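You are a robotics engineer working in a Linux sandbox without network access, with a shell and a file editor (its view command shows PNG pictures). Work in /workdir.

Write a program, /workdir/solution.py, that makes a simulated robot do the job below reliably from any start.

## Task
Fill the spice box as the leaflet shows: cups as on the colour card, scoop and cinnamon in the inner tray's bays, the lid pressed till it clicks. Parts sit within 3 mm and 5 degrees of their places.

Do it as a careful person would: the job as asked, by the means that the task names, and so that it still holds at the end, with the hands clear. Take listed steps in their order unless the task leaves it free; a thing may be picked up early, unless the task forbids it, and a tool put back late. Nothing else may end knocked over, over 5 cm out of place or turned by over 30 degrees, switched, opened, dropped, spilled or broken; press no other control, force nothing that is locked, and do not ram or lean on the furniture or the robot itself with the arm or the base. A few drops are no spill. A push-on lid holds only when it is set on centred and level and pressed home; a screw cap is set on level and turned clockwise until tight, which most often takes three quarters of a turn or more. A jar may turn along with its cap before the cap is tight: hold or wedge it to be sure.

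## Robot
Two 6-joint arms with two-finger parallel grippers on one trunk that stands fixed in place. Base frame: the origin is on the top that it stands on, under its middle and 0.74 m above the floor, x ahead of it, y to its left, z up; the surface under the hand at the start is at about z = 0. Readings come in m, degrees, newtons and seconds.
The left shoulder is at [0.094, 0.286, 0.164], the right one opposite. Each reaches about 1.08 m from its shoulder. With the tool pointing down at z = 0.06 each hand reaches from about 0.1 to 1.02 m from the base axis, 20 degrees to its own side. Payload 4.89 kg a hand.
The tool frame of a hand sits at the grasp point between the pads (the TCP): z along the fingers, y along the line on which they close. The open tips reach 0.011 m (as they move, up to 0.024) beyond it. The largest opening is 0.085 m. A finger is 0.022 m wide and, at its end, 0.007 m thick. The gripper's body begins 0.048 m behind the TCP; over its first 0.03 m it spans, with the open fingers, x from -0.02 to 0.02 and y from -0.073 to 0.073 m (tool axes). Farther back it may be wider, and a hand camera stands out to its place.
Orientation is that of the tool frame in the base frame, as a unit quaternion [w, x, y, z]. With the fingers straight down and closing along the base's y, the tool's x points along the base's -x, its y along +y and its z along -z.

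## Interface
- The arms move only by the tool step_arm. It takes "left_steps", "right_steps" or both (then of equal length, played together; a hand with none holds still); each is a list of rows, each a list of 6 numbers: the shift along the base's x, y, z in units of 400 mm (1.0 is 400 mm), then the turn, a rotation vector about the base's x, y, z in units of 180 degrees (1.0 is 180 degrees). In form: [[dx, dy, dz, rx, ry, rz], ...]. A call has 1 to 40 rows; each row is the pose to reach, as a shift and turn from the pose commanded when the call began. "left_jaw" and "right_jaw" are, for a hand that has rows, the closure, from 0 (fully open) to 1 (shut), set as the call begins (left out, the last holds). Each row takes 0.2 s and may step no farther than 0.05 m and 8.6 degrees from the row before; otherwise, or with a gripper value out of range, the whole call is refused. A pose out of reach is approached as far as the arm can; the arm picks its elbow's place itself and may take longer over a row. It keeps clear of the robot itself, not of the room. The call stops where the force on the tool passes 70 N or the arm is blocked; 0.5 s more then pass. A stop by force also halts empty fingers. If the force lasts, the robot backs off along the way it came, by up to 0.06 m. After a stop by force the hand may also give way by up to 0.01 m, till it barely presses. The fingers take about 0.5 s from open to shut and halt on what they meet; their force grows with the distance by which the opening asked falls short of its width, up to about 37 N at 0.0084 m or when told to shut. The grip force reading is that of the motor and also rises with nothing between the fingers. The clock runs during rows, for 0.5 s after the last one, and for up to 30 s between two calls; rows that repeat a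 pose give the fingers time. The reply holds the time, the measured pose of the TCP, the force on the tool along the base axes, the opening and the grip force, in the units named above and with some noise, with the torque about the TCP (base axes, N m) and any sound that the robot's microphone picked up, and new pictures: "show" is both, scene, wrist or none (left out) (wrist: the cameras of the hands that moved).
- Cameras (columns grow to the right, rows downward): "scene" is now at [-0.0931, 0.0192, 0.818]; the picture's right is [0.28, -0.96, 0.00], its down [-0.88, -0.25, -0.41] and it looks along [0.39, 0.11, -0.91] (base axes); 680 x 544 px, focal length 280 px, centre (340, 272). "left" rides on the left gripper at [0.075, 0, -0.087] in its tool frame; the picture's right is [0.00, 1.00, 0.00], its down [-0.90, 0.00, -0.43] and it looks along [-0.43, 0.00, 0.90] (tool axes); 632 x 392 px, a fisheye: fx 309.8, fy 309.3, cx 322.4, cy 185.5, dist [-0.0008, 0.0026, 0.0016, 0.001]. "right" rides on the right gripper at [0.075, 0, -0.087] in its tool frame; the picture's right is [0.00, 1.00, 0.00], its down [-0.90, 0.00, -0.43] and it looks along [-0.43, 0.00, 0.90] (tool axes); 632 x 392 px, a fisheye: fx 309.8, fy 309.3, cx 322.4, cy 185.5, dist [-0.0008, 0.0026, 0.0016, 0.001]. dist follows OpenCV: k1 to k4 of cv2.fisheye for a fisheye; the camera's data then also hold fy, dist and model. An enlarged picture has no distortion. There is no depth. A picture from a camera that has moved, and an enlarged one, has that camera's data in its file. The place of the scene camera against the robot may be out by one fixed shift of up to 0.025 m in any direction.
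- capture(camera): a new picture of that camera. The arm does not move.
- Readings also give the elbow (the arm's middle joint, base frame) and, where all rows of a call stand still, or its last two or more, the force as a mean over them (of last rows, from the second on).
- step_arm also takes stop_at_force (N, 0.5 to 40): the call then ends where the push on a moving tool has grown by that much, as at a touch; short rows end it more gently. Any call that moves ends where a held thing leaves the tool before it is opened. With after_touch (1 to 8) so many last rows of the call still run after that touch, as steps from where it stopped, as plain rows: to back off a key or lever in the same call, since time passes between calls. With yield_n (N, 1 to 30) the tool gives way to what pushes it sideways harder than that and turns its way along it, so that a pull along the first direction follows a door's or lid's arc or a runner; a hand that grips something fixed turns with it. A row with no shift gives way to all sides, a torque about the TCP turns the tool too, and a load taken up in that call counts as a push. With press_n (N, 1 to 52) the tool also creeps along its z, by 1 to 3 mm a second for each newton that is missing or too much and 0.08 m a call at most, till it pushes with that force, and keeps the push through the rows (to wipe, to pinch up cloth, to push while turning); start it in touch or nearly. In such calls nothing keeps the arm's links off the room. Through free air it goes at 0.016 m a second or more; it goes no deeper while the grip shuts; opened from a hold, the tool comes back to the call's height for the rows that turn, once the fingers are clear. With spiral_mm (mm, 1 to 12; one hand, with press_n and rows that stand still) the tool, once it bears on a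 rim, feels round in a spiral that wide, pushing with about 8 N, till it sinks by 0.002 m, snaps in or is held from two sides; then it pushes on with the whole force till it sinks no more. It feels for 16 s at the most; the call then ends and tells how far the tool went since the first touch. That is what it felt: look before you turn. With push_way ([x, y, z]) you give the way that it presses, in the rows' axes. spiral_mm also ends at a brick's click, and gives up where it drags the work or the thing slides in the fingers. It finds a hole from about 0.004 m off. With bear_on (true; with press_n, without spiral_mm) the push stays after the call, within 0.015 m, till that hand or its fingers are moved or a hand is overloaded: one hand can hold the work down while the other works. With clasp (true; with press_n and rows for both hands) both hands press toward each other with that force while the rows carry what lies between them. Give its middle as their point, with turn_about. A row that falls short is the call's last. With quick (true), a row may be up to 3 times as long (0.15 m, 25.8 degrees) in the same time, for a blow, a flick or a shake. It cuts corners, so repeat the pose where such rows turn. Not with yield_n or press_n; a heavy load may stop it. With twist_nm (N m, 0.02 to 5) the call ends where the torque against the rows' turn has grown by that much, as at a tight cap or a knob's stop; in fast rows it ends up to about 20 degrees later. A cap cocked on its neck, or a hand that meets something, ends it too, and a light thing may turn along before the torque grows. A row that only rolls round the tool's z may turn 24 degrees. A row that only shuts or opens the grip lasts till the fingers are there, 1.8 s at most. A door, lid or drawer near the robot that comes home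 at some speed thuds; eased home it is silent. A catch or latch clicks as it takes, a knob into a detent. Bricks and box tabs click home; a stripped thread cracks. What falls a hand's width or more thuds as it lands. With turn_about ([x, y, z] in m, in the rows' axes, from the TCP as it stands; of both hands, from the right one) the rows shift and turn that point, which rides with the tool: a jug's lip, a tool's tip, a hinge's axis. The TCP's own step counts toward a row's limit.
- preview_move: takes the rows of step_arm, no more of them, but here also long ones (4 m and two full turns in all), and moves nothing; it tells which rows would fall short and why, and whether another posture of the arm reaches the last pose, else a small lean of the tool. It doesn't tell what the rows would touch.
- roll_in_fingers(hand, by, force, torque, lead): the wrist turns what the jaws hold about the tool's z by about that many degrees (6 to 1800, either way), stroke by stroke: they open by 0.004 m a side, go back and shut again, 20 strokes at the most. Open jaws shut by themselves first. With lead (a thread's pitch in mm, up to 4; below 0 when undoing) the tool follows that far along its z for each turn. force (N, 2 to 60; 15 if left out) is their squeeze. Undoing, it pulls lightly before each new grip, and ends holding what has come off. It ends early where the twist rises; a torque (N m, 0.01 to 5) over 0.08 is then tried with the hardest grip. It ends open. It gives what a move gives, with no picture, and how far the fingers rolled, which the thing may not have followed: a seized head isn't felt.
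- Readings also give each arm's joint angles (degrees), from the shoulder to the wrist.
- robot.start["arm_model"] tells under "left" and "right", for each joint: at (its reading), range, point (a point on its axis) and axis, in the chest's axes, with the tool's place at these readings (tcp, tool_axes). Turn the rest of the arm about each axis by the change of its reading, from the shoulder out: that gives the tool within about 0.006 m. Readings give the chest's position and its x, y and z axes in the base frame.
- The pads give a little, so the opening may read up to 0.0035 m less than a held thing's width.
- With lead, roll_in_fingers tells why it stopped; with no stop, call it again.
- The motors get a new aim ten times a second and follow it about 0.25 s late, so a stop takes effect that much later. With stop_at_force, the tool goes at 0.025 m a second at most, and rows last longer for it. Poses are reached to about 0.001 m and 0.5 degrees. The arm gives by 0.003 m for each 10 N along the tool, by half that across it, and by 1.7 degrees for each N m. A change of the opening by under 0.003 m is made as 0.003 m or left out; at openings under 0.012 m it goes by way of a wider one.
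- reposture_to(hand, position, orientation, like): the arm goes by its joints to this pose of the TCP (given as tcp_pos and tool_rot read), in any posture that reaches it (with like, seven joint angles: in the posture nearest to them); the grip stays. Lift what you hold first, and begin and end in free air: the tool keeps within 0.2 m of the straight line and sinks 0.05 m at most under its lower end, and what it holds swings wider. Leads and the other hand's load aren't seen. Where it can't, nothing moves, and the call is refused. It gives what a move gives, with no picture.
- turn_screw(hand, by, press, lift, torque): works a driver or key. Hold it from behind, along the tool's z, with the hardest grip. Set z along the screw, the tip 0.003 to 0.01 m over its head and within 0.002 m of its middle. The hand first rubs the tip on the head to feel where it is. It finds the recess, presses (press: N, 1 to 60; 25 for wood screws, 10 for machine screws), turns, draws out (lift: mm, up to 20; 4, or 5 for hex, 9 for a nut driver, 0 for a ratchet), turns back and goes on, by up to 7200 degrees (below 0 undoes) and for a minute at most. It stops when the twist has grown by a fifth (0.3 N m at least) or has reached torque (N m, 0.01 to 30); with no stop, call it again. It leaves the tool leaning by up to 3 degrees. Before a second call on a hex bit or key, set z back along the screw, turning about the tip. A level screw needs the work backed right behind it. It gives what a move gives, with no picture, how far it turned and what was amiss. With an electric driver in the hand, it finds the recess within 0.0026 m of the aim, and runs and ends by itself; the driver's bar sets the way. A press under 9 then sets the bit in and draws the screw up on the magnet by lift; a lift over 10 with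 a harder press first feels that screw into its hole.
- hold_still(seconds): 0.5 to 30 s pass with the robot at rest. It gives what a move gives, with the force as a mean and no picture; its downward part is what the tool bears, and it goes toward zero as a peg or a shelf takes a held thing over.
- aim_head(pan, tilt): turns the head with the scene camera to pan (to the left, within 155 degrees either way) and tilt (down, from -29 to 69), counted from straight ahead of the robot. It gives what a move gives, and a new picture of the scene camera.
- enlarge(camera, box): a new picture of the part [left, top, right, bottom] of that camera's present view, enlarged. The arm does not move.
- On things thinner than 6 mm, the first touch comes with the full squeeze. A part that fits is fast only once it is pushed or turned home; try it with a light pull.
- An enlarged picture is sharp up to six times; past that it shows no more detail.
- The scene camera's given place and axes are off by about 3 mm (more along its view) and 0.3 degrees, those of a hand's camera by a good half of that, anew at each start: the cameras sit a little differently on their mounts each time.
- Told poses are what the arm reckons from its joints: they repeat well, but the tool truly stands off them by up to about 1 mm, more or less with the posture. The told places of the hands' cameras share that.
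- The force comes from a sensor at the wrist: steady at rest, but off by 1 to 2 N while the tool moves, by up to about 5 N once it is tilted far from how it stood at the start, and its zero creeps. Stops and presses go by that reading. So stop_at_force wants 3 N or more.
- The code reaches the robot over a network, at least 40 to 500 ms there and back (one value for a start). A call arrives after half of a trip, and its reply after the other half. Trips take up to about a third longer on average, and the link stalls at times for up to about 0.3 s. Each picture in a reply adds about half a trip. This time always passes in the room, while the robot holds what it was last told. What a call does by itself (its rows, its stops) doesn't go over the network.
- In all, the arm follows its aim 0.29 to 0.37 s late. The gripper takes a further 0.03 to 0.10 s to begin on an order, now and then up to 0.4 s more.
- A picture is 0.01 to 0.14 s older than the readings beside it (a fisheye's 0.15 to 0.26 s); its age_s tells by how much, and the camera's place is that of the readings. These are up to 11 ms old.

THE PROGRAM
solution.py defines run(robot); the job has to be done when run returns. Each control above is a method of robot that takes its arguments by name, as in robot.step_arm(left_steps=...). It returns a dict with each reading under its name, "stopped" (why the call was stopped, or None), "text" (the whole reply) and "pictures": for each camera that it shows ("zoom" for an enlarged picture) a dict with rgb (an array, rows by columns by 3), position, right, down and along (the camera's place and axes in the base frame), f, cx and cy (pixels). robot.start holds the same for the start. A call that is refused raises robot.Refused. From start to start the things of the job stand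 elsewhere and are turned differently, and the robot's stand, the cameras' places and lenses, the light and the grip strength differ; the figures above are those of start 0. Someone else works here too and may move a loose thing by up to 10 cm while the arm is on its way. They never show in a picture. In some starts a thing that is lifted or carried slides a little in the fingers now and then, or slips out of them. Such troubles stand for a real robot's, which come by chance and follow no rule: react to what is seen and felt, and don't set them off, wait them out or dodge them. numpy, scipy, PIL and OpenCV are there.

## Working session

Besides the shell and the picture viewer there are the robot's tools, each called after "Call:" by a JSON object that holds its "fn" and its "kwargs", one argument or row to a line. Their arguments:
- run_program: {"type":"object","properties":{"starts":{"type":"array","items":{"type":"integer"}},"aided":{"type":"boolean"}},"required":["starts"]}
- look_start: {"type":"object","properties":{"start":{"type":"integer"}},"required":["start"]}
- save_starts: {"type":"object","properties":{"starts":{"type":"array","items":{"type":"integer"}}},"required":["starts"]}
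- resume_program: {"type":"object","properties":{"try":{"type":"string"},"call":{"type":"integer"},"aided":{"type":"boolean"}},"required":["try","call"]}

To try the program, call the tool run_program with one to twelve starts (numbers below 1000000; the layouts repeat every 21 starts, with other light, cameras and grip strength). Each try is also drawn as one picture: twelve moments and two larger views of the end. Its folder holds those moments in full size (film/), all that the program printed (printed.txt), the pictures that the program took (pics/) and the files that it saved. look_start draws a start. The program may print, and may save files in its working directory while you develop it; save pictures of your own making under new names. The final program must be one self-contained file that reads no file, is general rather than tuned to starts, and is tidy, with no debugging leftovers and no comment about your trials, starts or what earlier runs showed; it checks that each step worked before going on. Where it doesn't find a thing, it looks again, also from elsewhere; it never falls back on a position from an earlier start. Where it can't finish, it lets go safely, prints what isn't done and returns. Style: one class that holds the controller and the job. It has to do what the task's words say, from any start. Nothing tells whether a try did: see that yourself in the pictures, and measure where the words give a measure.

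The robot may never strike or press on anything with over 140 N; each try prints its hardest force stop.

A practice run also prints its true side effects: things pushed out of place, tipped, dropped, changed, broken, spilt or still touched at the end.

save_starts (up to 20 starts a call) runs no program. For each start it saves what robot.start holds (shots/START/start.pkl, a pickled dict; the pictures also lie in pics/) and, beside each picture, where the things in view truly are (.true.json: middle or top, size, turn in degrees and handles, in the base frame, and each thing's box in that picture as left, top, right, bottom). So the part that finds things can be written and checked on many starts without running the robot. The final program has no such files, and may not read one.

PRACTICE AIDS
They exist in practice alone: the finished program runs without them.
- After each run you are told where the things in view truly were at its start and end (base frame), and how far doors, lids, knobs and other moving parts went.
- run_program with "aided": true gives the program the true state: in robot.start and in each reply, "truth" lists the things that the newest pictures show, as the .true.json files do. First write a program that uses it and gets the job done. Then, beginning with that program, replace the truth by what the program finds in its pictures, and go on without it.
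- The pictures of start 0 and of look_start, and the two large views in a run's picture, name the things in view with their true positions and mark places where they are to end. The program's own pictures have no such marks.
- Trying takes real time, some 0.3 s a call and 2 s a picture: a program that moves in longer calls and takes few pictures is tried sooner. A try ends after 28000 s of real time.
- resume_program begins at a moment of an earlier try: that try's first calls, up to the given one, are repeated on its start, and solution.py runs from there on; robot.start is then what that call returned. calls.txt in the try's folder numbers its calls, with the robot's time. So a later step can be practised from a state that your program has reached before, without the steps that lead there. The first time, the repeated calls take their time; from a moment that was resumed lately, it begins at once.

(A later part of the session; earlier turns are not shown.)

```bash
cd /workdir; sed -n 1,420p dev/sol.py
```

```text
"""Fills the spice box as its leaflet and colour card show, and presses the lid shut.

A pose is [x, y, z, yaw, pitch, roll] in metres and degrees, in the base frame.  A thing's pose is
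that of the middle of its foot, with x along its length.  A hand's pose is that of its TCP; its
angles are zero with the fingers straight down and the camera toward the robot, and its pitch is
called lean.
"""
import cv2
import numpy as np
from scipy import ndimage
from scipy.spatial.transform import Rotation

# The job, in the leaflet's order.  Each cup's bearing in the ring is that on the colour card.
CUPS = {"salt": None, "cardamom": -60, "chilli": -120, "turmeric": 180, "cumin": 120, "coriander": 60, "mustard": 0}
PARTS = [*CUPS, "tray", "cinnamon", "scoop", "lid"]
RING_RADIUS, BAY_OFFSET = 0.059, 0.0422
BOX_RADIUS, BOX_HEIGHT = 0.092, 0.074
SEAT = {"box": 0.0, "cup": 0.004, "tray": 0.042, "cinnamon": 0.045, "scoop": 0.045, "lid": 0.063}
SYMMETRY = {"tray": 180, "cinnamon": 180, "scoop": 360}

# The room that things take up, as upright cylinders: (place along the thing, radius, height).
BULK = {
    "box": [(0, 0.093, BOX_HEIGHT)],
    "cup": [(0, 0.028, 0.038)],
    "tray": [(0, 0.087, 0.010), (0, 0.0105, 0.027)],
    "cinnamon": [(x, 0.014, 0.019) for x in (-0.026, 0, 0.026)],
    "scoop": [(x, 0.014, 0.014) for x in (-0.0235, 0, 0.0235)],
    "lid": [(0, 0.097, 0.016), (0, 0.014, 0.040)],
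}

# Grips: the opening on the thing, the opening to come and go with, the opening asked for to hold,
# the fingertips' height over the thing's foot, the pads' bite, and for long things the hand's turn
# and place on them.  Cups stand too close in the box for anything but fingers spread inside them.
SPREAD = dict(width=0.030, free=0.008, hold=0.030, tips=0.0255, bite=0, cost=0)
GRIPS = {
    "cup": [SPREAD, dict(width=0.054, free=0.070, hold=0.047, tips=0.010, bite=0.012, cost=30)],
    "tray": [dict(width=0.021, free=0.033, hold=0.011, tips=0.011, bite=0.008, cost=0)],
    "cinnamon": [dict(width=0.020, free=0.029, hold=0.011, tips=0.0068, bite=0.004, turn=0, cost=0),
                 dict(width=0.072, free=0.084, hold=0.063, tips=0.0068, bite=0.004, turn=90, cost=20)],
    "scoop": [dict(width=0.012, free=0.023, hold=0.0, tips=0.0064, bite=0.003, turn=0, along=0.005, cost=0),
              dict(width=0.074, free=0.085, hold=0.065, tips=0.0064, bite=0.003, turn=90, cost=30)],
    "lid": [dict(width=0.028, free=0.042, hold=0.018, tips=0.021, bite=0.010, cost=0)],
}

# Colours against that of the table: log red/green, log green/blue, log green.
TINT = np.array([[1, 0, 0], [-1, 1, 1], [0, -1, 0]], np.float32)
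TINT_SCATTER = np.array([0.07, 0.10, 0.40])
COLOURS = {
    "box": (-0.29, -0.23, 0.45), "salt": (-0.28, -0.22, 0.75), "cardamom": (-0.42, 0.34, 0.15),
    "chilli": (0.74, -0.09, -0.65), "turmeric": (0.06, 1.06, 0.35), "cumin": (0.0, 0.11, -0.60),
    "coriander": (-0.13, 0.12, 0.25), "mustard": (-0.20, -0.23, -0.75), "tray": (0.18, 0.22, 0.30),
    "cinnamon": (0.20, 0.12, -0.15), "scoop": (-0.08, 0.10, 0.55), "lid": (-0.28, -0.23, 0.58),
}
CELL = 0.002
STANDING = np.array([0.01, 0.01, 0.0007, 10, 0.01, 0.01])
HANGING = np.array([0.005, 0.005, 0.003, 5, 4, 4])

# The robot.  A finger's back is FINGER_THICKNESS from its pad at FINGER_RISE over its tip.
HANDS = ("left", "right")
DOWN = np.diag([-1.0, 1.0, -1.0])
EYE, SIGHT = np.array([0.075, 0, -0.087]), np.array([-0.326, 0, 0.946])
OPEN = 0.085
FINGER_RISE = np.array([0, 0.006, 0.008, 0.016, 0.026, 0.033, 0.040, 0.055, 0.070])
FINGER_THICKNESS = np.array([0.007, 0.007, 0.012, 0.013, 0.014, 0.017, 0.024, 0.035, 0.045])
WRIST_NEAREST, WRIST_FARTHEST = 0.236, 0.86
CRUISE = 0.14
PARKED = {"left": np.array([-0.03, 0.91, 0.30, 70, 0, 0]), "right": np.array([0.40, -0.40, 0.30, 0, 0, 0])}
LOOKOUTS = [(0.20, -0.45), (0.42, -0.36), (0.40, -0.08), (0.15, -0.19),
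            (0.13, 0.17), (0.40, 0.15), (0.22, 0.38), (0.42, 0.45), (0.20, 0.60)]


class SpiceBoxFiller:
    def __init__(self, robot):
        self.robot = robot
        self.reply = robot.start
        self.base = {hand: np.array(robot.start["arm_model"][hand]["point"][0][:2]) for hand in HANDS}
        self.shapes = self.build_shapes()
        self.mount = {}
        self.places = {}
        self.hand = None
        self.load = None
        self.clicked = False
        self.tries = dict.fromkeys(PARTS, 0)

    # ------------------------------------------------------------------ the job

    def run(self):
        try:
            self.survey()
            while not self.clicked:
                name = next((part for part in PARTS if not self.in_place(part)), None)
                self.tries[name or "lid"] += 1
                if self.tries[name or "lid"] > 9:
                    raise RuntimeError(f"the {name or 'lid'} will not go to its place")
                if name:
                    self.transfer(name)
                else:
                    self.press_lid()
            print("The spice box is filled and its lid has clicked shut.")
        except (RuntimeError, self.robot.Refused) as trouble:
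            undone = [part for part in PARTS if part == "lid" or not self.in_place(part)]
            print(f"Stopped: {trouble}. Not done: {', '.join(undone)}.")
        self.withdraw()

    def withdraw(self):
        if self.load:
            self.set_aside()
        if self.hand:
            self.travel(self.hand, PARKED[self.hand])

    def goal(self, name):
        box = self.places["box"]
        goal = np.array([*box[:2], SEAT[self.kind(name)], 90, 0, 0])
        if CUPS.get(name) is not None:
            goal[:2] += RING_RADIUS * self.heading(CUPS[name])
        elif name in ("cinnamon", "scoop") and self.in_box("tray"):
            tray = self.places["tray"]
            goal[3] = -90 + self.wrap(tray[3] - 90, 180)
            goal[:2] = tray[:2] + BAY_OFFSET * self.heading(goal[3] + (90 if name == "cinnamon" else -90))
        return goal

    def in_box(self, name):
        return (name in self.places and "box" in self.places
                and np.hypot(*(self.places[name] - self.places["box"])[:2]) < BOX_RADIUS)

    def covered(self, name):
        covers = {"cup": ("tray", "lid"), "lid": (), "box": ("lid",)}.get(self.kind(name), ("lid",))
        return self.in_box(name) and any(self.in_box(cover) for cover in covers)

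    def in_place(self, name):
        if not self.in_box(name):
            return False
        miss = self.places[name] - self.goal(name)
        turned = abs(self.wrap(miss[3], SYMMETRY[name])) if name in SYMMETRY else 0
        shift, turn = (0.005, 0) if name == "lid" else (0.0016, 2.0) if self.tries[name] < 5 else (0.0026, 4.0)
        return self.covered(name) or (np.hypot(*miss[:2]) <= shift and turned <= turn)

    def transfer(self, name):
        """Moves a part to its place, or else to a spot from which it can be taken there."""
        spot, way = None, self.choose(self.ways(name, self.places[name], self.goal(name), True))
        if way is None:
            spot, way = self.stopover(name)
        hand, grip, take, leave = way
        if not (self.pick(name, grip, take) and self.place(leave, spot)):
            self.locate(name)
        elif spot is None:
            self.inspect()

    def pick(self, name, grip, take):
        hand, planned = self.hand, self.places[name]
        top = planned[2] + BULK[self.kind(name)][-1][2]
        if not self.travel(hand, self.raised(take, max(top + 0.012, 0.048) + self.tip(grip["free"])), opening=grip["free"]):
            return False
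        seen = self.measure(self.picture(), name, planned)
        if seen is None:
            return False
        take = self.carried(take, planned, seen)
        self.places[name] = seen
        if self.lower(take) < 0.002:
            self.set_opening(grip["hold"])
            gripped = self.measure(self.picture(), name, seen)
            if (gripped is not None and np.hypot(*(gripped - seen)[:2]) < 0.004
                    and abs(self.reply[hand + "_gripper_width"] - grip["width"]) < 0.005):
                self.load = dict(name=name, grip=grip, hand=self.pose(hand), thing=gripped)
                return True
            self.set_opening(grip["free"])
        return False

    def place(self, leave, spot):
        """Carries the load to its place, or to a spot on the table, and lets it go there."""
        hand, name = self.hand, self.load["name"]
        for _ in range(3):
            target = self.target(name, leave, spot)
            if not self.carry(self.carried(self.load["hand"], self.load["thing"], target)):
                break
            view = self.picture()
            if not self.check_load(view):
                break
            if spot is None:
                box = self.measure(view, "box", self.places["box"])
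                if box is None:
                    self.set_aside()
                    self.locate("box")
                    return False
                self.note("box", box)
            target = self.target(name, leave, spot)
            if self.set_down(target):
                return True
        if self.load and self.check_load(self.picture()):
            self.set_aside()
        return False

    def target(self, name, leave, spot):
        """Where the load is to stand, turned so that the hand's yaw comes nearest to the planned one."""
        target = self.goal(name) if spot is None else spot.copy()
        yaw = self.load["thing"][3] + leave[3] - self.load["hand"][3]
        target[3] = yaw + self.wrap(target[3] - yaw, SYMMETRY[name]) if name in SYMMETRY else yaw
        return target

    def carry(self, leave):
        """Takes the load over the hand's pose leave, no higher than the things on the way require."""
        hand, start = self.hand, self.pose(self.hand)
        height = BOX_HEIGHT + 0.016 + self.load["hand"][2] - self.load["thing"][2]
        lifted = start + [0, 0, np.clip(height - start[2], 0, 0.012), 0, 0, 0]
        above = np.r_[leave[:2], height, leave[3:]]
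        return self.move(hand, [lifted], 0.006) and self.move(hand, self.arch(hand, lifted, above, height), 0.028)

    def check_load(self, view):
        """Measures how the load sits in the fingers; lets go and tells so if it is gone."""
        hand, load = self.pose(self.hand), self.load
        expected = self.carried(load["thing"], load["hand"], hand)
        seen, agreement = self.fit(view, load["name"], expected, STANDING)
        if agreement < 0.5:
            self.places[load["name"]] = expected * [1, 1, 0, 1, 0, 0]
            self.let_go()
            return False
        load.update(hand=hand, thing=seen)
        return True

    def set_down(self, target):
        hand, load = self.hand, self.load
        leave = self.carried(load["hand"], load["thing"], target)
        self.move(hand, [np.r_[leave[:2], self.pose(hand)[2], leave[3:]]], 0.01)
        if self.lower(leave - [0, 0, 0.0005, 0, 0, 0]) > 0.007:
            return False
        self.places[load["name"]] = target
        self.let_go()
        return True

    def let_go(self):
        self.set_opening(self.load["grip"]["free"])
        self.load = None
        self.move(self.hand, [self.raised(self.pose(self.hand), CRUISE)], 0.02)

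    def set_aside(self):
        """Puts the load down on the nearest free spot of the table."""
        hand, load = self.hand, self.load
        here = self.carried(load["thing"], load["hand"], self.pose(hand)) * [1, 1, 0, 1, 0, 0]
        for spot in self.free_spots(load["name"], here)[:12]:
            leave = self.carried(load["hand"], load["thing"], spot)
            if self.in_reach(hand, leave) and self.can_visit(hand, leave) and self.carry(leave) and self.set_down(spot):
                return
        self.lower(self.pose(hand) * [1, 1, 0, 1, 1, 1])
        self.places[load["name"]] = here
        self.let_go()

    def press_lid(self):
        """Presses on the knob with the shut fingers, harder each time, till the lid clicks."""
        hand, lid = self.hand, self.places["lid"]
        knob = np.array([*lid[:2], SEAT["lid"] + BULK["lid"][1][2] + self.tip(0), self.pose(hand)[3], 0, 0])
        self.travel(hand, knob + [0, 0, 0.02, 0, 0, 0], opening=0)
        early = self.lower(knob - [0, 0, 0.004, 0, 0, 0]) - 0.004
        if self.reply["stopped"] and early < 0.004:
            for force in (25, 38, 52):
                if not self.clicked:
                    self.step(hand, [[0] * 6] * 10, press_n=force)
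        self.move(hand, [self.raised(self.pose(hand), CRUISE + 0.03)], 0.02)
        if not self.clicked:
            self.locate("lid")
            self.transfer("lid")

    # ------------------------------------------------------------------ planning

    def grasp(self, grip, thing, yaw, lean):
        slant = np.radians(lean)
        height = grip["tips"] + grip["bite"] * np.cos(slant) + 0.011 * abs(np.sin(slant))
        touch = np.r_[thing[:2] + grip.get("along", 0) * self.heading(thing[3]), thing[2] + height, yaw, lean, 0]
        return self.backed(touch, self.tip(min(grip["width"], grip["free"])) - grip["bite"])

    def hand_points(self, pose, opening):
        reach = self.tip(opening)
        corners = np.vstack([
            np.c_[np.where(FINGER_RISE < 0.04, 0.0115, 0.02), opening / 2 + FINGER_THICKNESS, reach - FINGER_RISE],
            [[0.0115, opening / 2, reach], [0.02, 0.073, -0.048], [0.02, 0.04, -0.048], [0.04, 0.03, -0.08],
             [0.045, 0.045, -0.15]]])
        points = np.vstack([corners * [x, y, 1] for x in (-1, 0, 1) for y in (-1, 1)]
                           + [EYE + [x, y, 0.015] for x in (-0.015, 0.025) for y in (-0.025, 0.025)])
        return points @ (self.axes(pose) @ DOWN).T + pose[:3]

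    def cylinders(self, names):
        """The robot's posts and the named things as rows of x, y, radius and top."""
        rows = [[*base, 0.08, 0.25] for base in self.base.values()] + [[0, 0, 0.06, 1.0]]
        for name in names:
            pose = self.places[name]
            rows += [[*pose[:2] + along * self.heading(pose[3]), radius, pose[2] + height]
                     for along, radius, height in BULK[self.kind(name)]]
        return np.array(rows)

    def awkwardness(self, hand, pose, opening, obstacles):
        """Grows as the hand nears other things or leans; infinite where it cannot go."""
        if not self.in_reach(hand, pose):
            return np.inf
        points = self.hand_points(pose, opening)
        beside = np.linalg.norm(points[:, None, :2] - obstacles[:, :2], axis=2) - obstacles[:, 2]
        gaps = np.maximum(beside, points[:, 2:] - obstacles[:, 3]).min(0)
        wall = np.abs(np.linalg.norm(points[:, :2] - self.places["box"][:2], axis=1) - BOX_RADIUS) - 0.001
        gaps = np.r_[gaps, np.maximum(wall, points[:, 2] - BOX_HEIGHT).min() - 0.002]
        if gaps.min() < 0.001:
            return np.inf
        out = pose[:2] - self.base[hand]
        askew = abs(self.wrap(pose[3] - self.bearing(out)))
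        cramped = np.interp(np.hypot(*out), [0.20, 0.26], [0.4, 0.03])
        return 30 * np.exp(-gaps / 0.006).sum() + 0.5 * pose[4] + cramped * askew

    def ways(self, name, start, end, into_box):
        """Ways to bring a thing from start to end, best first, as (hand, grip, take, leave)."""
        obstacles = self.cylinders([other for other in self.places if other not in (name, "box")])
        found = []
        for hand, other in (HANDS, HANDS[::-1]):
            if start[2] == 0 and np.hypot(*(start[:2] - self.base[other])) < 0.3:
                continue
            for grip in GRIPS[self.kind(name)]:
                if name in CUPS and into_box and grip is not SPREAD:
                    continue
                opening = max(grip["free"], grip["width"])
                yaws = start[3] + grip["turn"] + np.array([0, 180]) if "turn" in grip else np.arange(-180, 180, 15)
                turns = end[3] - start[3] + np.arange(0, 360, SYMMETRY[name]) if name in SYMMETRY else np.arange(0, 360, 15)
                for lean in [0] if grip is SPREAD else range(0, 41, 5):
                    leave_costs = {}
                    for yaw in yaws:
                        take = self.unwound(hand, self.grasp(grip, start, yaw, lean))
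                        cost = self.awkwardness(hand, take, opening, obstacles) + grip["cost"] + 40 * (hand != self.hand)
                        for turn in turns if cost < np.inf else ():
                            key = round(yaw + turn) % 360
                            if key not in leave_costs:
                                leave = self.unwound(hand, self.grasp(grip, end, yaw + turn, lean))
                                leave_costs[key] = leave, self.awkwardness(hand, leave, opening, obstacles)
                            leave, more = leave_costs[key]
                            if more < np.inf:
                                found.append((cost + more + 0.03 * abs(leave[3] - take[3]), (hand, grip, take, leave)))
        return [way for _, way in sorted(found, key=lambda entry: entry[0])]

    def choose(self, ways, previews=24):
        """The first of the ways that the arm can really go."""
        refused = set()
        for hand, grip, take, leave in ways:
            if len(refused) >= previews:
                break
            if (hand, *take) in refused or (hand, *leave) in refused:
                continue
            self.use(hand)
            if not self.can_visit(hand, take):
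                refused.add((hand, *take))
            elif not self.can_visit(hand, take, leave):
                refused.add((hand, *leave))
            else:
                return hand, grip, take, leave
        return None

    def free_spots(self, name, near):
        """Poses on the open table that leave room round the thing, nearest first."""
        obstacles = self.cylinders([other for other in self.places if other != name])
        size = max(abs(along) + radius for along, radius, _ in BULK[self.kind(name)])
        spots = np.mgrid[0.08:0.47 - size:0.02, -0.44:0.62:0.02].reshape(2, -1).T
        room = np.linalg.norm(spots[:, None] - obstacles[:, :2], axis=2) - obstacles[:, 2] - size
        spots = spots[(room.min(1) > 0.025) & (room[:, :2].min(1) > 0.18 - size)]
        return [np.array([*spot, 0, near[3], 0, 0]) for spot in sorted(spots, key=lambda spot: np.hypot(*(spot - near[:2])))]

    def stopover(self, name):
        """A spot on the table from which the part can go to its place, and a way to bring it there."""
        start, chances = self.places[name], 8
        for spot in self.free_spots(name, start):
            spot[3] += 45 * (chances % 3 - 1) * (name in SYMMETRY)
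            if np.hypot(*(spot - start)[:2]) > 0.03 and self.ways(name, spot, self.goal(name), True):
                way = self.choose(self.ways(name, start, spot, False))
                if way is not None:
                    return spot, way
                chances -= 1
                if not chances:
                    break
        raise RuntimeError(f"no hand can get at the {name}")

    # ------------------------------------------------------------------ looking

    def survey(self, near=None):
        """Looks over the table, first from high up and then from closer, till every thing is found."""
        points = LOOKOUTS if near is None else sorted(LOOKOUTS, key=lambda point: np.hypot(*(point - near[:2])))
        for distance, shift in ((0.38, (0, 0)), (0.27, (-0.06, 0.06)), (0.27, (0.07, -0.07))):
            for point in points:
                missing = [name for name in COLOURS if name not in self.places]
                if not missing:
                    return
                view = self.look(HANDS[point[1] < 0], np.array([*np.add(point, shift), 0]), distance)
                for name in missing if view else ():
                    self.find(view, name)
        missing = [name for name in COLOURS if name not in self.places]
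        if missing:
            raise RuntimeError(f"the {' and the '.join(missing)} cannot be found")

    def locate(self, name):
        """Finds a thing anew: where it was last, and failing that anywhere."""
        last = self.places[name]
        hand = self.hand if self.in_box(name) else HANDS[int(last[1] < 0)]
        contents = self.contents() if name == "box" else []
        del self.places[name]
        view = self.look(hand, last[:3] + [0, 0, 0.03], 0.25)
        if not (view and self.find(view, name)):
            self.survey(last)
        for part in contents:
            self.places[part][:2] += self.places["box"][:2] - last[:2]

    def contents(self):
        return [part for part in PARTS if self.in_box(part)]

    def note(self, name, pose):
        for part in self.contents() if name == "box" else ():
            self.places[part][:2] += pose[:2] - self.places["box"][:2]
        self.places[name] = pose

    def inspect(self):
        """Measures the box and all that shows in it."""
        names = [name for name in ["box", *self.contents()] if not self.covered(name)]
        view = self.look(self.hand, self.places["box"][:3] + [0, 0, BOX_HEIGHT], 0.23)
        view = view and self.closer(view, "box", self.places["box"])
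        for name in names:
            seen = self.measure(view, name, self.places[name]) if view else None
            if seen is None:
                self.locate(name)
            else:
                self.note(name, seen)
```

```bash
cd /workdir; sed -n 420,832p dev/sol.py
```

```text
                self.note(name, seen)

    def calibrate(self):
        """Finds how the camera truly sits on the hand, from the box's rim seen from three sides."""
        hand = self.hand
        for _ in range(3):
            box = self.places["box"]
            facing = self.bearing(box[:2] - self.base[hand])
            views = [self.look(hand, box[:3] + [0, 0, BOX_HEIGHT], 0.23, facing + turn + np.array([0, -20, 20, -40, 40]))
                     for turn in (-100, 100, 0)]
            views = [self.closer(view, "box", box) for view in views if view]
            start = np.r_[np.zeros(6), box[:2]]
            state, slack = start.copy(), np.array([0.002, 0.002, 0.004] + [0.003] * 3 + [0.05] * 2)
            for reach in (0.009, 0.005, 0.002, 0.0015) if len(views) > 1 else ():
                terms = []
                for view in views:
                    view = self.remounted(view, state[:6])
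                    points, planes, misses, strength = self.trace(view, "box", np.r_[state[6:], box[2:]], reach)
                    swing = np.cross(planes, points - view["position"])
                    terms.append(np.c_[-planes @ view["tool"], swing @ view["tool"], planes[:, :2], misses, strength])
                terms = np.vstack(terms)
                state += self.solve(terms[:, :8], terms[:, 8], terms[:, 9], state - start, slack, reach)
            box = np.r_[state[6:], box[2:]]
            fits = [self.measure(self.remounted(view, state[:6]), "box", box) for view in views]
            if len(views) > 1 and all(seen is not None and np.abs(seen - box)[:2].max() < 0.0015 for seen in fits):
                self.mount[hand] = state[:6]
                self.note("box", box)
                return
            self.locate("box")
        raise RuntimeError("the box cannot be measured")

    def look(self, hand, point, distance, yaws=None):
        """A picture with the point in the free part of the hand camera's view, or None."""
        self.change_to(hand)
        facing, posts, poses = self.bearing(point[:2] - self.base[hand]), self.cylinders([]), []
        for lean in (10, 19, 27, 35, 43):
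            for yaw in facing + np.arange(-90, 91, 30) if yaws is None else yaws:
                pose = np.array([0, 0, 0, yaw, lean, 0.0])
                pose[:3] = point - self.axes(pose) @ DOWN @ (EYE + distance * SIGHT)
                room = np.linalg.norm(self.hand_points(pose, OPEN)[:, None, :2] - posts[:, :2], axis=2) - posts[:, 2]
                if self.in_reach(hand, pose) and room.min() > 0.03:
                    poses.append((abs(lean - 19) + 0.1 * abs(yaw - (facing if yaws is None else yaws[0])), pose))
        for _, pose in sorted(poses, key=lambda entry: entry[0])[:14]:
            if self.can_visit(hand, pose):
                self.move(hand, [self.raised(self.pose(hand), CRUISE)], 0.02)
                self.travel(hand, pose, opening=OPEN)
                return self.picture()
        return None

    def picture(self):
        view = self.view_of(self.robot.capture(camera=self.hand)["pictures"][self.hand])
        grid = self.plane(view["position"], 0.3, 0, 0.005)
        tints = self.sample(view, grid)[self.visible(view, grid)] @ TINT
        warm = tints[(tints[:, 0] > 0.12) & (tints[:, 0] < 0.5)]
        view["wood"] = np.median(warm if len(warm) else tints, 0)
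        return view

    def closer(self, view, name, pose):
        """An enlarged picture of the thing."""
        pixels = self.project(view, self.outline(view, name, pose)[0])
        size = view["log"].shape[1::-1]
        half = min(0.55 * np.ptp(pixels, axis=0).max() + 12, min(size) / 2)
        middle = np.clip((pixels.min(0) + pixels.max(0)) / 2, half, np.subtract(size, half))
        box = [int(edge) for edge in (*(middle - half), *(middle + half))]
        return self.view_of(self.robot.enlarge(camera=self.hand, box=box)["pictures"]["zoom"]) | {"wood": view["wood"]}

    def view_of(self, picture):
        pose = self.pose(self.hand)
        view = dict(picture, log=np.log(picture["rgb"].astype(np.float32) + 12),
                    axes=np.array([picture["right"], picture["down"], picture["along"]]).T,
                    tcp=pose[:3], tool=self.axes(pose) @ DOWN, opening=self.reply[self.hand + "_gripper_width"])
        return self.remounted(view, self.mount.get(self.hand, np.zeros(6)))

    @staticmethod
    def remounted(view, mount):
        return dict(view, position=view["position"] + view["tool"] @ mount[:3],
                    axes=Rotation.from_rotvec(view["tool"] @ mount[3:]).as_matrix() @ view["axes"])

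    # ------------------------------------------------------------------ reading pictures

    def build_shapes(self):
        """For each shape: the mix of log colours that falls across its edges, the edges, and a patch of its colour.

        An edge point is x, y, the height of the wall's top and foot, and the wall's normal.
        """
        def circle(radius, top, foot=None, side=1, count=48, x=0.0, gap=0):
            out = self.heading(np.linspace(gap, 360 - gap, 2 * count + 1)[1::2])
            return np.c_[out * radius + [x, 0], np.tile([top, top if foot is None else foot], (count, 1)), out * side]

        def oblong(x, y, length, width, top, foot=None, side=1, normals=(0, 90, 180, 270)):
            rows = []
            for normal in normals:
                reach, extent = (width, length) if normal % 180 else (length, width)
                for along in np.linspace(-0.5, 0.5, max(4, int(extent / 0.004))) * (extent - 0.005):
                    point = [x, y] + self.heading(normal) * reach / 2 + self.heading(normal + 90) * along
                    rows.append([*point, top, top if foot is None else foot, *self.heading(normal) * side])
            return np.array(rows)

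        spice = [circle(radius, 0.034, count=16) for radius in (0.008, 0.016)]
        bays = [oblong(0, y, 0.087 + side * 0.0036, 0.037 + side * 0.0036, 0.008, side=side)
                for y in (-BAY_OFFSET, BAY_OFFSET) for side in (-1, 1)]
        shapes = {
            "box": ((-1, 0, 1), [circle(0.0918, BOX_HEIGHT, count=120)], [circle(0.088, BOX_HEIGHT)]),
            "cup": ((0, 0, 0.8), [circle(0.0277, 0.038), circle(0.0259, 0.038, side=-1)], spice),
            "salt": ((0, 0, 1.2), [circle(0.0275, 0.038), circle(0.0257, 0.038, 0.024, side=-1)], spice),
            "tray": ((1, 0, -0.5), [circle(0.0877, 0.010, count=72), circle(0.0825, 0.010, side=-1, count=72), *bays],
                     [circle(0.085, 0.010)]),
            "cinnamon": ((1.6, -1.6, 0), [oblong(0, 0, 0.072, 0.020, 0.007, 0.004, normals=(90, 270)),
                                          oblong(0, 0, 0.072, 0.020, 0.012, 0.004, normals=(0, 180)),
                                          oblong(0, 0, 0.003, 0.011, 0.018, side=-1, normals=(0, 180))],
                         [oblong(0, 0, 0.055, 0.008, 0.014)]),
            "scoop": ((-0.5, 1.3, 0), [oblong(0.0135, 0, 0.047, 0.0122, 0.011, 0.003, normals=(0, 90, 270)),
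                                       circle(0.0136, 0.014, 0.0, count=20, x=-0.0235, gap=40)],
                      [oblong(0.0135, 0, 0.036, 0.004, 0.012)]),
            "lid": ((-0.6, 0, 1.2), [circle(0.0945, 0.016, count=90), circle(0.0704, 0.016, side=-1, count=72)],
                    [circle(0.083, 0.016)]),
        }
        shapes = {key: dict(mix=np.float32(mix), edges=np.vstack(edges), patch=np.vstack(patch)[:, :3])
                  for key, (mix, edges, patch) in shapes.items()}
        rough = dict.fromkeys(CUPS, circle(0.0262, 0.038))
        return {name: dict(shape := shapes.get(name, shapes["cup"]), rough=rough.get(name, shape["edges"])) for name in COLOURS}

    @staticmethod
    def plane(centre, half, height, cell):
        marks = np.arange(-half, half, cell)
        return np.stack(np.broadcast_arrays(centre[0] + marks[:, None], centre[1] + marks, height), -1)

    @staticmethod
    def project(view, points):
        x, y, z = np.moveaxis((points - view["position"]) @ view["axes"], -1, 0)
        if view.get("model") == "fisheye":
            off = np.hypot(x, y) + 1e-9
            angle = np.arctan2(off, z)
            scale = angle * np.polyval([*view["dist"][::-1], 1], angle ** 2) / off
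        else:
            scale = 1 / np.maximum(z, 1e-3)
        return np.stack([view["cx"] + view["f"] * x * scale, view["cy"] + view.get("fy", view["f"]) * y * scale], -1)

    def sample(self, view, points):
        pixels = (self.project(view, points) - 0.5).astype(np.float32)
        return cv2.remap(view["log"], pixels[..., 0], pixels[..., 1], cv2.INTER_LINEAR, borderMode=cv2.BORDER_REPLICATE)

    def visible(self, view, points):
        """Which points lie in the picture and not behind the hand's own fingers."""
        middle = np.array(view["log"].shape[1::-1]) / 2
        rays = points - view["position"]
        seen = (np.abs(self.project(view, points) - middle) < middle - 3).all(-1)
        seen &= rays @ view["axes"][:, 2] > 0.55 * np.linalg.norm(rays, axis=-1)
        eye, rays = (view["position"] - view["tcp"]) @ view["tool"], rays @ view["tool"]
        for x in (0.013, 0, -0.013):
            share = (x - eye[0]) / np.minimum(rays[..., 0], -1e-6)
            beside = np.abs(eye[1] + share * rays[..., 1]) - view["opening"] / 2
            rise = self.tip(view["opening"]) - eye[2] - share * rays[..., 2]
            finger = (rise > -0.002) & (beside > -0.003) & (beside < np.interp(rise, FINGER_RISE, FINGER_THICKNESS) + 0.003)
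            seen &= ~((share < 1) & (finger | (rise > 0.052)))
        return seen

    def unlikeness(self, view, name, colours):
        return np.linalg.norm((colours @ TINT - view["wood"] - COLOURS[name]) / TINT_SCATTER, axis=-1)

    def colour_miss(self, view, name, pose):
        points = self.shapes[name]["patch"] @ self.axes(pose).T + pose[:3]
        colours = self.sample(view, points[None])[0][self.visible(view, points)]
        return np.median(self.unlikeness(view, name, colours)) if len(colours) else np.inf

    def candidates(self, view, name, floor):
        """Likely poses of a thing at the height floor: where its colour ends along its outline."""
        edges = self.shapes[name]["rough"]
        grid = self.plane(view["position"], 0.85 * view["position"][2], floor + np.median(edges[:, 2]), CELL / 2)
        unlike = self.unlikeness(view, name, cv2.GaussianBlur(self.sample(view, grid), (0, 0), 1.2)[::2, ::2])
        grid = grid[::2, ::2]
        seen = self.visible(view, grid).astype(np.float32)
        slopes = np.float32(np.gradient(unlike))
        slopes *= seen / (np.hypot(*slopes) + 0.25)
        size = int(np.hypot(*edges[:, :2].T).max() / CELL) + 4
        best, yaws = np.full(seen.shape, -1.0), np.zeros(seen.shape)
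        for yaw in range(0, SYMMETRY.get(name, 1), 6):
            turn = self.axes([0, 0, 0, yaw, 0, 0])[:2, :2]
            blobs = np.exp(-(np.arange(-size, size + 1) - (edges[:, :2] @ turn.T / CELL)[..., None]) ** 2 / 1.5)
            stencil = np.float32([(blobs[:, 0].T * normal) @ blobs[:, 1] for normal in turn @ edges[:, 4:].T])
            weight = np.hypot(*stencil)
            across, along, shown = (cv2.filter2D(image, -1, kernel, borderType=cv2.BORDER_CONSTANT)
                                    for image, kernel in zip((*slopes, seen), (*stencil, weight)))
            score = (across + along) / np.maximum(shown, 0.7 * weight.sum())
            yaws[score > best] = yaw
            best = np.maximum(best, score)
        peaks = sorted(zip(*np.nonzero((best == ndimage.maximum_filter(best, 21)) & (best > 0.28))), key=lambda peak: -best[peak])
        return [np.array([*grid[peak][:2], floor, yaws[peak], 0, 0]) for peak in peaks[:5]]

    def find(self, view, name):
        """Searches a picture for a thing, and notes its place once an enlarged picture bears it out."""
        seat = SEAT[self.kind(name)]
        for floor in (0, seat) if seat > 0.01 and "box" in self.places else (0,):
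            for guess in self.candidates(view, name, floor):
                inside = "box" in self.places and np.hypot(*(guess - self.places["box"])[:2]) < BOX_RADIUS
                guess[2] = seat * inside
                guess, agreement = self.fit(view, name, guess, STANDING)
                guess[2] = seat * inside
                if agreement > 0.4 and self.colour_miss(view, name, guess) < (5 if name == "tray" else 2.5):
                    close = self.closer(view, name, guess)
                    pose = self.measure(close, name, guess, 0.65)
                    if pose is not None and self.colour_miss(close, name, pose) < 2:
                        self.places[name] = pose
                        return True
        return False

    def measure(self, view, name, guess, needed=0.5):
        """The pose of a thing that stands near the guess, or None if it is not there."""
        pose, agreement = self.fit(view, name, guess, STANDING)
        return np.r_[pose[:2], guess[2], pose[3], 0, 0] if agreement >= needed else None

    def outline(self, view, name, pose):
        """The thing's edge points as the camera sees them, their normals, and its upward axis."""
        edges, turn = self.shapes[name]["edges"], self.axes(pose)
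        eye = (view["position"] - pose[:3]) @ turn
        facing = ((eye[:2] - edges[:, :2]) * edges[:, 4:]).sum(1) > 0
        points = np.c_[edges[:, :2], np.where(facing, edges[:, 3], edges[:, 2])] @ turn.T + pose[:3]
        return points, edges[:, 4:] @ turn[:, :2].T, turn[:, 2]

    def trace(self, view, name, pose, reach):
        """Finds the edge in the picture near each visible point of the outline.

        Gives the points, the planes through camera and edge, the points' distances from them and the edges' strength.
        """
        points, normals, up = self.outline(view, name, pose)
        steps = np.arange(-reach - 0.002, reach + 0.0021, 0.0002)
        along = np.cross(normals, up)
        probes = points[:, None] + steps[:, None] * normals[:, None]
        profile = np.mean([self.sample(view, probes + aside * along[:, None]) for aside in (-0.001, 0, 0.001)], 0)
        fall = -5 * ndimage.gaussian_filter1d(profile @ self.shapes[name]["mix"], 2.5, order=1)
        fall *= ((fall > np.roll(fall, 1, 1)) & (fall >= np.roll(fall, -1, 1)) & (fall > 0)
                 & (np.abs(steps) <= reach) & self.visible(view, probes))
        found = np.arange(len(points)), (fall * np.exp(-(steps / reach) ** 2)).argmax(1)
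        planes = np.cross(probes[found] - view["position"], along)
        planes /= np.linalg.norm(planes, axis=1, keepdims=True)
        misses = (planes * (points - view["position"])).sum(1)
        seen = self.visible(view, points)
        return points[seen], planes[seen], misses[seen], fall[found][seen]

    @staticmethod
    def solve(slopes, misses, strength, drift, slack, reach):
        """A robust least squares step; slack tells how far each unknown is likely to drift from its guess."""
        step = np.zeros(len(slack))
        for _ in range(5):
            weights = np.clip(strength / 0.2, 0, 1) / (1 + ((misses + slopes @ step) / (0.7 * reach)) ** 2) ** 2 * 1e6
            step = -np.linalg.solve((slopes.T * weights) @ slopes + np.diag(slack ** -2.0),
                                    (slopes.T * weights) @ misses + drift / slack ** 2)
        return step

    def fit(self, view, name, guess, slack):
        """Draws the thing's outline onto its edges; gives the pose and the share of the outline that agrees."""
        pose = np.array(guess, float)
        for reach in (0.007, 0.004, 0.002, 0.0015):
            points, planes, misses, strength = self.trace(view, name, pose, reach)
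            hinges = np.radians([[0, 0, 1], [*self.heading(pose[3] + 90), 0], self.axes(pose)[:, 0]])
            slopes = np.c_[planes, np.cross(points - pose[:3], planes) @ hinges.T]
            step = self.solve(slopes, misses, strength, pose - guess, slack, reach)
            pose += step
        tolerance = 0.0006 + 0.6 * np.linalg.norm(pose[:3] - view["position"]) / view["f"]
        agrees = (np.abs(misses + slopes @ step) < tolerance) & (strength > 0.04)
        return pose, agrees.sum() / max(len(agrees), 0.3 * len(self.shapes[name]["edges"]))

    # ------------------------------------------------------------------ moving

    def pose(self, hand):
        w, *vector = self.reply[hand + "_tool_rot"]
        turn = Rotation.from_matrix(Rotation.from_quat([*vector, w]).as_matrix() @ DOWN)
        return self.unwound(hand, np.r_[self.reply[hand + "_tcp_pos"], turn.as_euler("ZYX", degrees=True)])

    def wrist(self, hand, pose):
        """Where the wrist stands, seen from above and from the arm's base."""
        return self.backed(pose, 0.242)[:2] - self.base[hand]

    def arm_bearing(self, hand, pose):
        wrist = self.wrist(hand, pose)
        aside = np.degrees(np.arcsin(min(1, 0.134 / np.hypot(*wrist))))
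        return self.bearing(wrist) + (aside if hand == "left" else -aside)

    def unwound(self, hand, pose):
        """The same pose, with the yaw counted as the last joint has to turn for it."""
        bearing = self.arm_bearing(hand, pose)
        return np.r_[pose[:3], bearing + self.wrap(pose[3] - bearing), pose[4:]]

    def in_reach(self, hand, pose):
        return (WRIST_NEAREST < np.hypot(*self.wrist(hand, pose)) < WRIST_FARTHEST
                and abs(self.wrap(pose[3] - self.arm_bearing(hand, pose))) < 160)

    def arch(self, hand, start, end, height=CRUISE):
        """Stations up from start, across and down to end; a wide swing goes round the front of the base."""
        start, top = (self.unwound(hand, self.raised(pose, height)) for pose in (start, end))
        first, last = (self.bearing(self.wrist(hand, pose)) for pose in (start, top))
        middle = (start + top) / 2
        middle[:2] += 0.3 * self.heading((first + last) / 2) - self.wrist(hand, middle)
        return [start, middle, top, end] if abs(last - first) > 110 else [start, top, end]

    def route(self, hand, stations, pace, turn=8.0):
        """Evenly paced poses through the stations that keep the wrist away from the arm's base."""
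        stations, poses = [self.unwound(hand, station) for station in stations], []
        for start, end in zip(stations, stations[1:]):
            line = np.linspace(start, end, 31)
            wrists = np.array([self.wrist(hand, pose) for pose in line])
            radii = np.hypot(*wrists.T)
            least = np.minimum(0.28, np.min([radii[i] + 0.4 * np.hypot(*(wrists - wrists[i]).T) for i in (0, -1)], 0))
            line[:, :2] += wrists * np.maximum(0, least / radii - 1)[:, None]
            moves = np.diff(line, axis=0)
            effort = np.r_[0, np.cumsum(np.maximum(np.linalg.norm(moves[:, :3], axis=1) / pace,
                                                   np.linalg.norm(moves[:, 3:], axis=1) / turn) + 1e-9)]
            marks = np.linspace(0, effort[-1], int(effort[-1] + 1.99))[1:]
            poses += list(np.transpose([np.interp(marks, effort, column) for column in line.T]))
        return poses

    def rows(self, hand, poses):
        now = self.pose(hand)
        return [[*(pose[:3] - now[:3]) / 0.4, *Rotation.from_matrix(self.axes(pose) @ self.axes(now).T).as_rotvec() / np.pi]
                for pose in poses]

    def can_visit(self, hand, *ends):
        stations = [self.pose(hand)]
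        for end in ends:
            stations += self.arch(hand, stations[-1], end)
        rows = self.rows(hand, self.route(hand, stations, 0.12, 35) + stations[-1:])
        try:
            return "every row is in reach" in self.robot.preview_move(**{hand + "_steps": rows})["text"]
        except self.robot.Refused:
            return False

    def step(self, hand, rows, opening=None, **options):
        if opening is not None:
            options[hand + "_jaw"] = float(np.clip(1 - opening / OPEN, 0, 1))
        self.reply = self.robot.step_arm(**{hand + "_steps": rows}, **options)
        self.clicked |= "snap" in str(self.reply.get("heard"))
        return not self.reply["stopped"]

    def move(self, hand, stations, pace=0.04, **options):
        """Goes through the stations; tells whether the hand got to the last one."""
        poses = self.route(hand, [self.pose(hand), *stations], pace)
        if not poses and "opening" in options:
            poses = stations[-1:]
        for first in range(0, len(poses), 38):
            part = poses[first:first + 38]
            if (not self.step(hand, self.rows(hand, part + part[-1:]), **options)
                    or np.linalg.norm(self.pose(hand)[:3] - part[-1][:3]) > 0.005):
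                return False
        return True

    def travel(self, hand, end, **options):
        return self.move(hand, self.arch(hand, self.pose(hand), end), **options)

    def lower(self, end):
        """Goes down gently till end or a touch; gives the height that is left."""
        near = end + (self.pose(self.hand) - end) * [1, 1, 1, 0, 0, 0] * min(1, 0.008 / max(self.pose(self.hand)[2] - end[2], 1e-6))
        if self.move(self.hand, [near], 0.005, stop_at_force=4):
            self.move(self.hand, [end], 0.002, stop_at_force=4)
        return self.pose(self.hand)[2] - end[2]

    def set_opening(self, opening):
        self.step(self.hand, [[0] * 6] * 4, opening)

    def change_to(self, hand):
        if self.hand != hand:
            other = HANDS[hand == "left"]
            self.travel(other, PARKED[other])
            self.hand = hand

    def use(self, hand):
        self.change_to(hand)
        if hand not in self.mount:
            self.calibrate()
            self.change_to(hand)

    # ------------------------------------------------------------------ geometry

    @staticmethod
    def kind(name):
        return "cup" if name in CUPS else name

    @staticmethod
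    def tip(opening):
        """How far the fingertips reach beyond the TCP."""
        return np.interp(opening, [0.021, 0.035, 0.047, 0.059, OPEN], [0.0243, 0.0232, 0.0215, 0.0193, 0.011])

    @staticmethod
    def heading(angle):
        return np.stack([np.cos(np.radians(angle)), np.sin(np.radians(angle))], -1)

    @staticmethod
    def bearing(vector):
        return np.degrees(np.arctan2(vector[1], vector[0]))

    @staticmethod
    def wrap(angle, period=360):
        return (angle + period / 2) % period - period / 2

    @staticmethod
    def axes(pose):
        return Rotation.from_euler("ZYX", pose[3:], degrees=True).as_matrix()

    def backed(self, pose, distance):
        return np.r_[pose[:3] + distance * self.axes(pose)[:, 2], pose[3:]]

    def raised(self, pose, height):
        """The pose drawn back along the fingers till it is at least that high."""
        return self.backed(pose, max(0, height - pose[2]) / self.axes(pose)[2, 2])

    def carried(self, pose, start, end):
        """Where the pose gets to if it is fixed to something that goes from start to end."""
        turn = self.axes(end) @ self.axes(start).T
        angles = Rotation.from_matrix(turn @ self.axes(pose)).as_euler("ZYX", degrees=True)
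        return np.r_[end[:3] + turn @ (pose[:3] - start[:3]), angles]


def run(robot):
    SpiceBoxFiller(robot).run()
```

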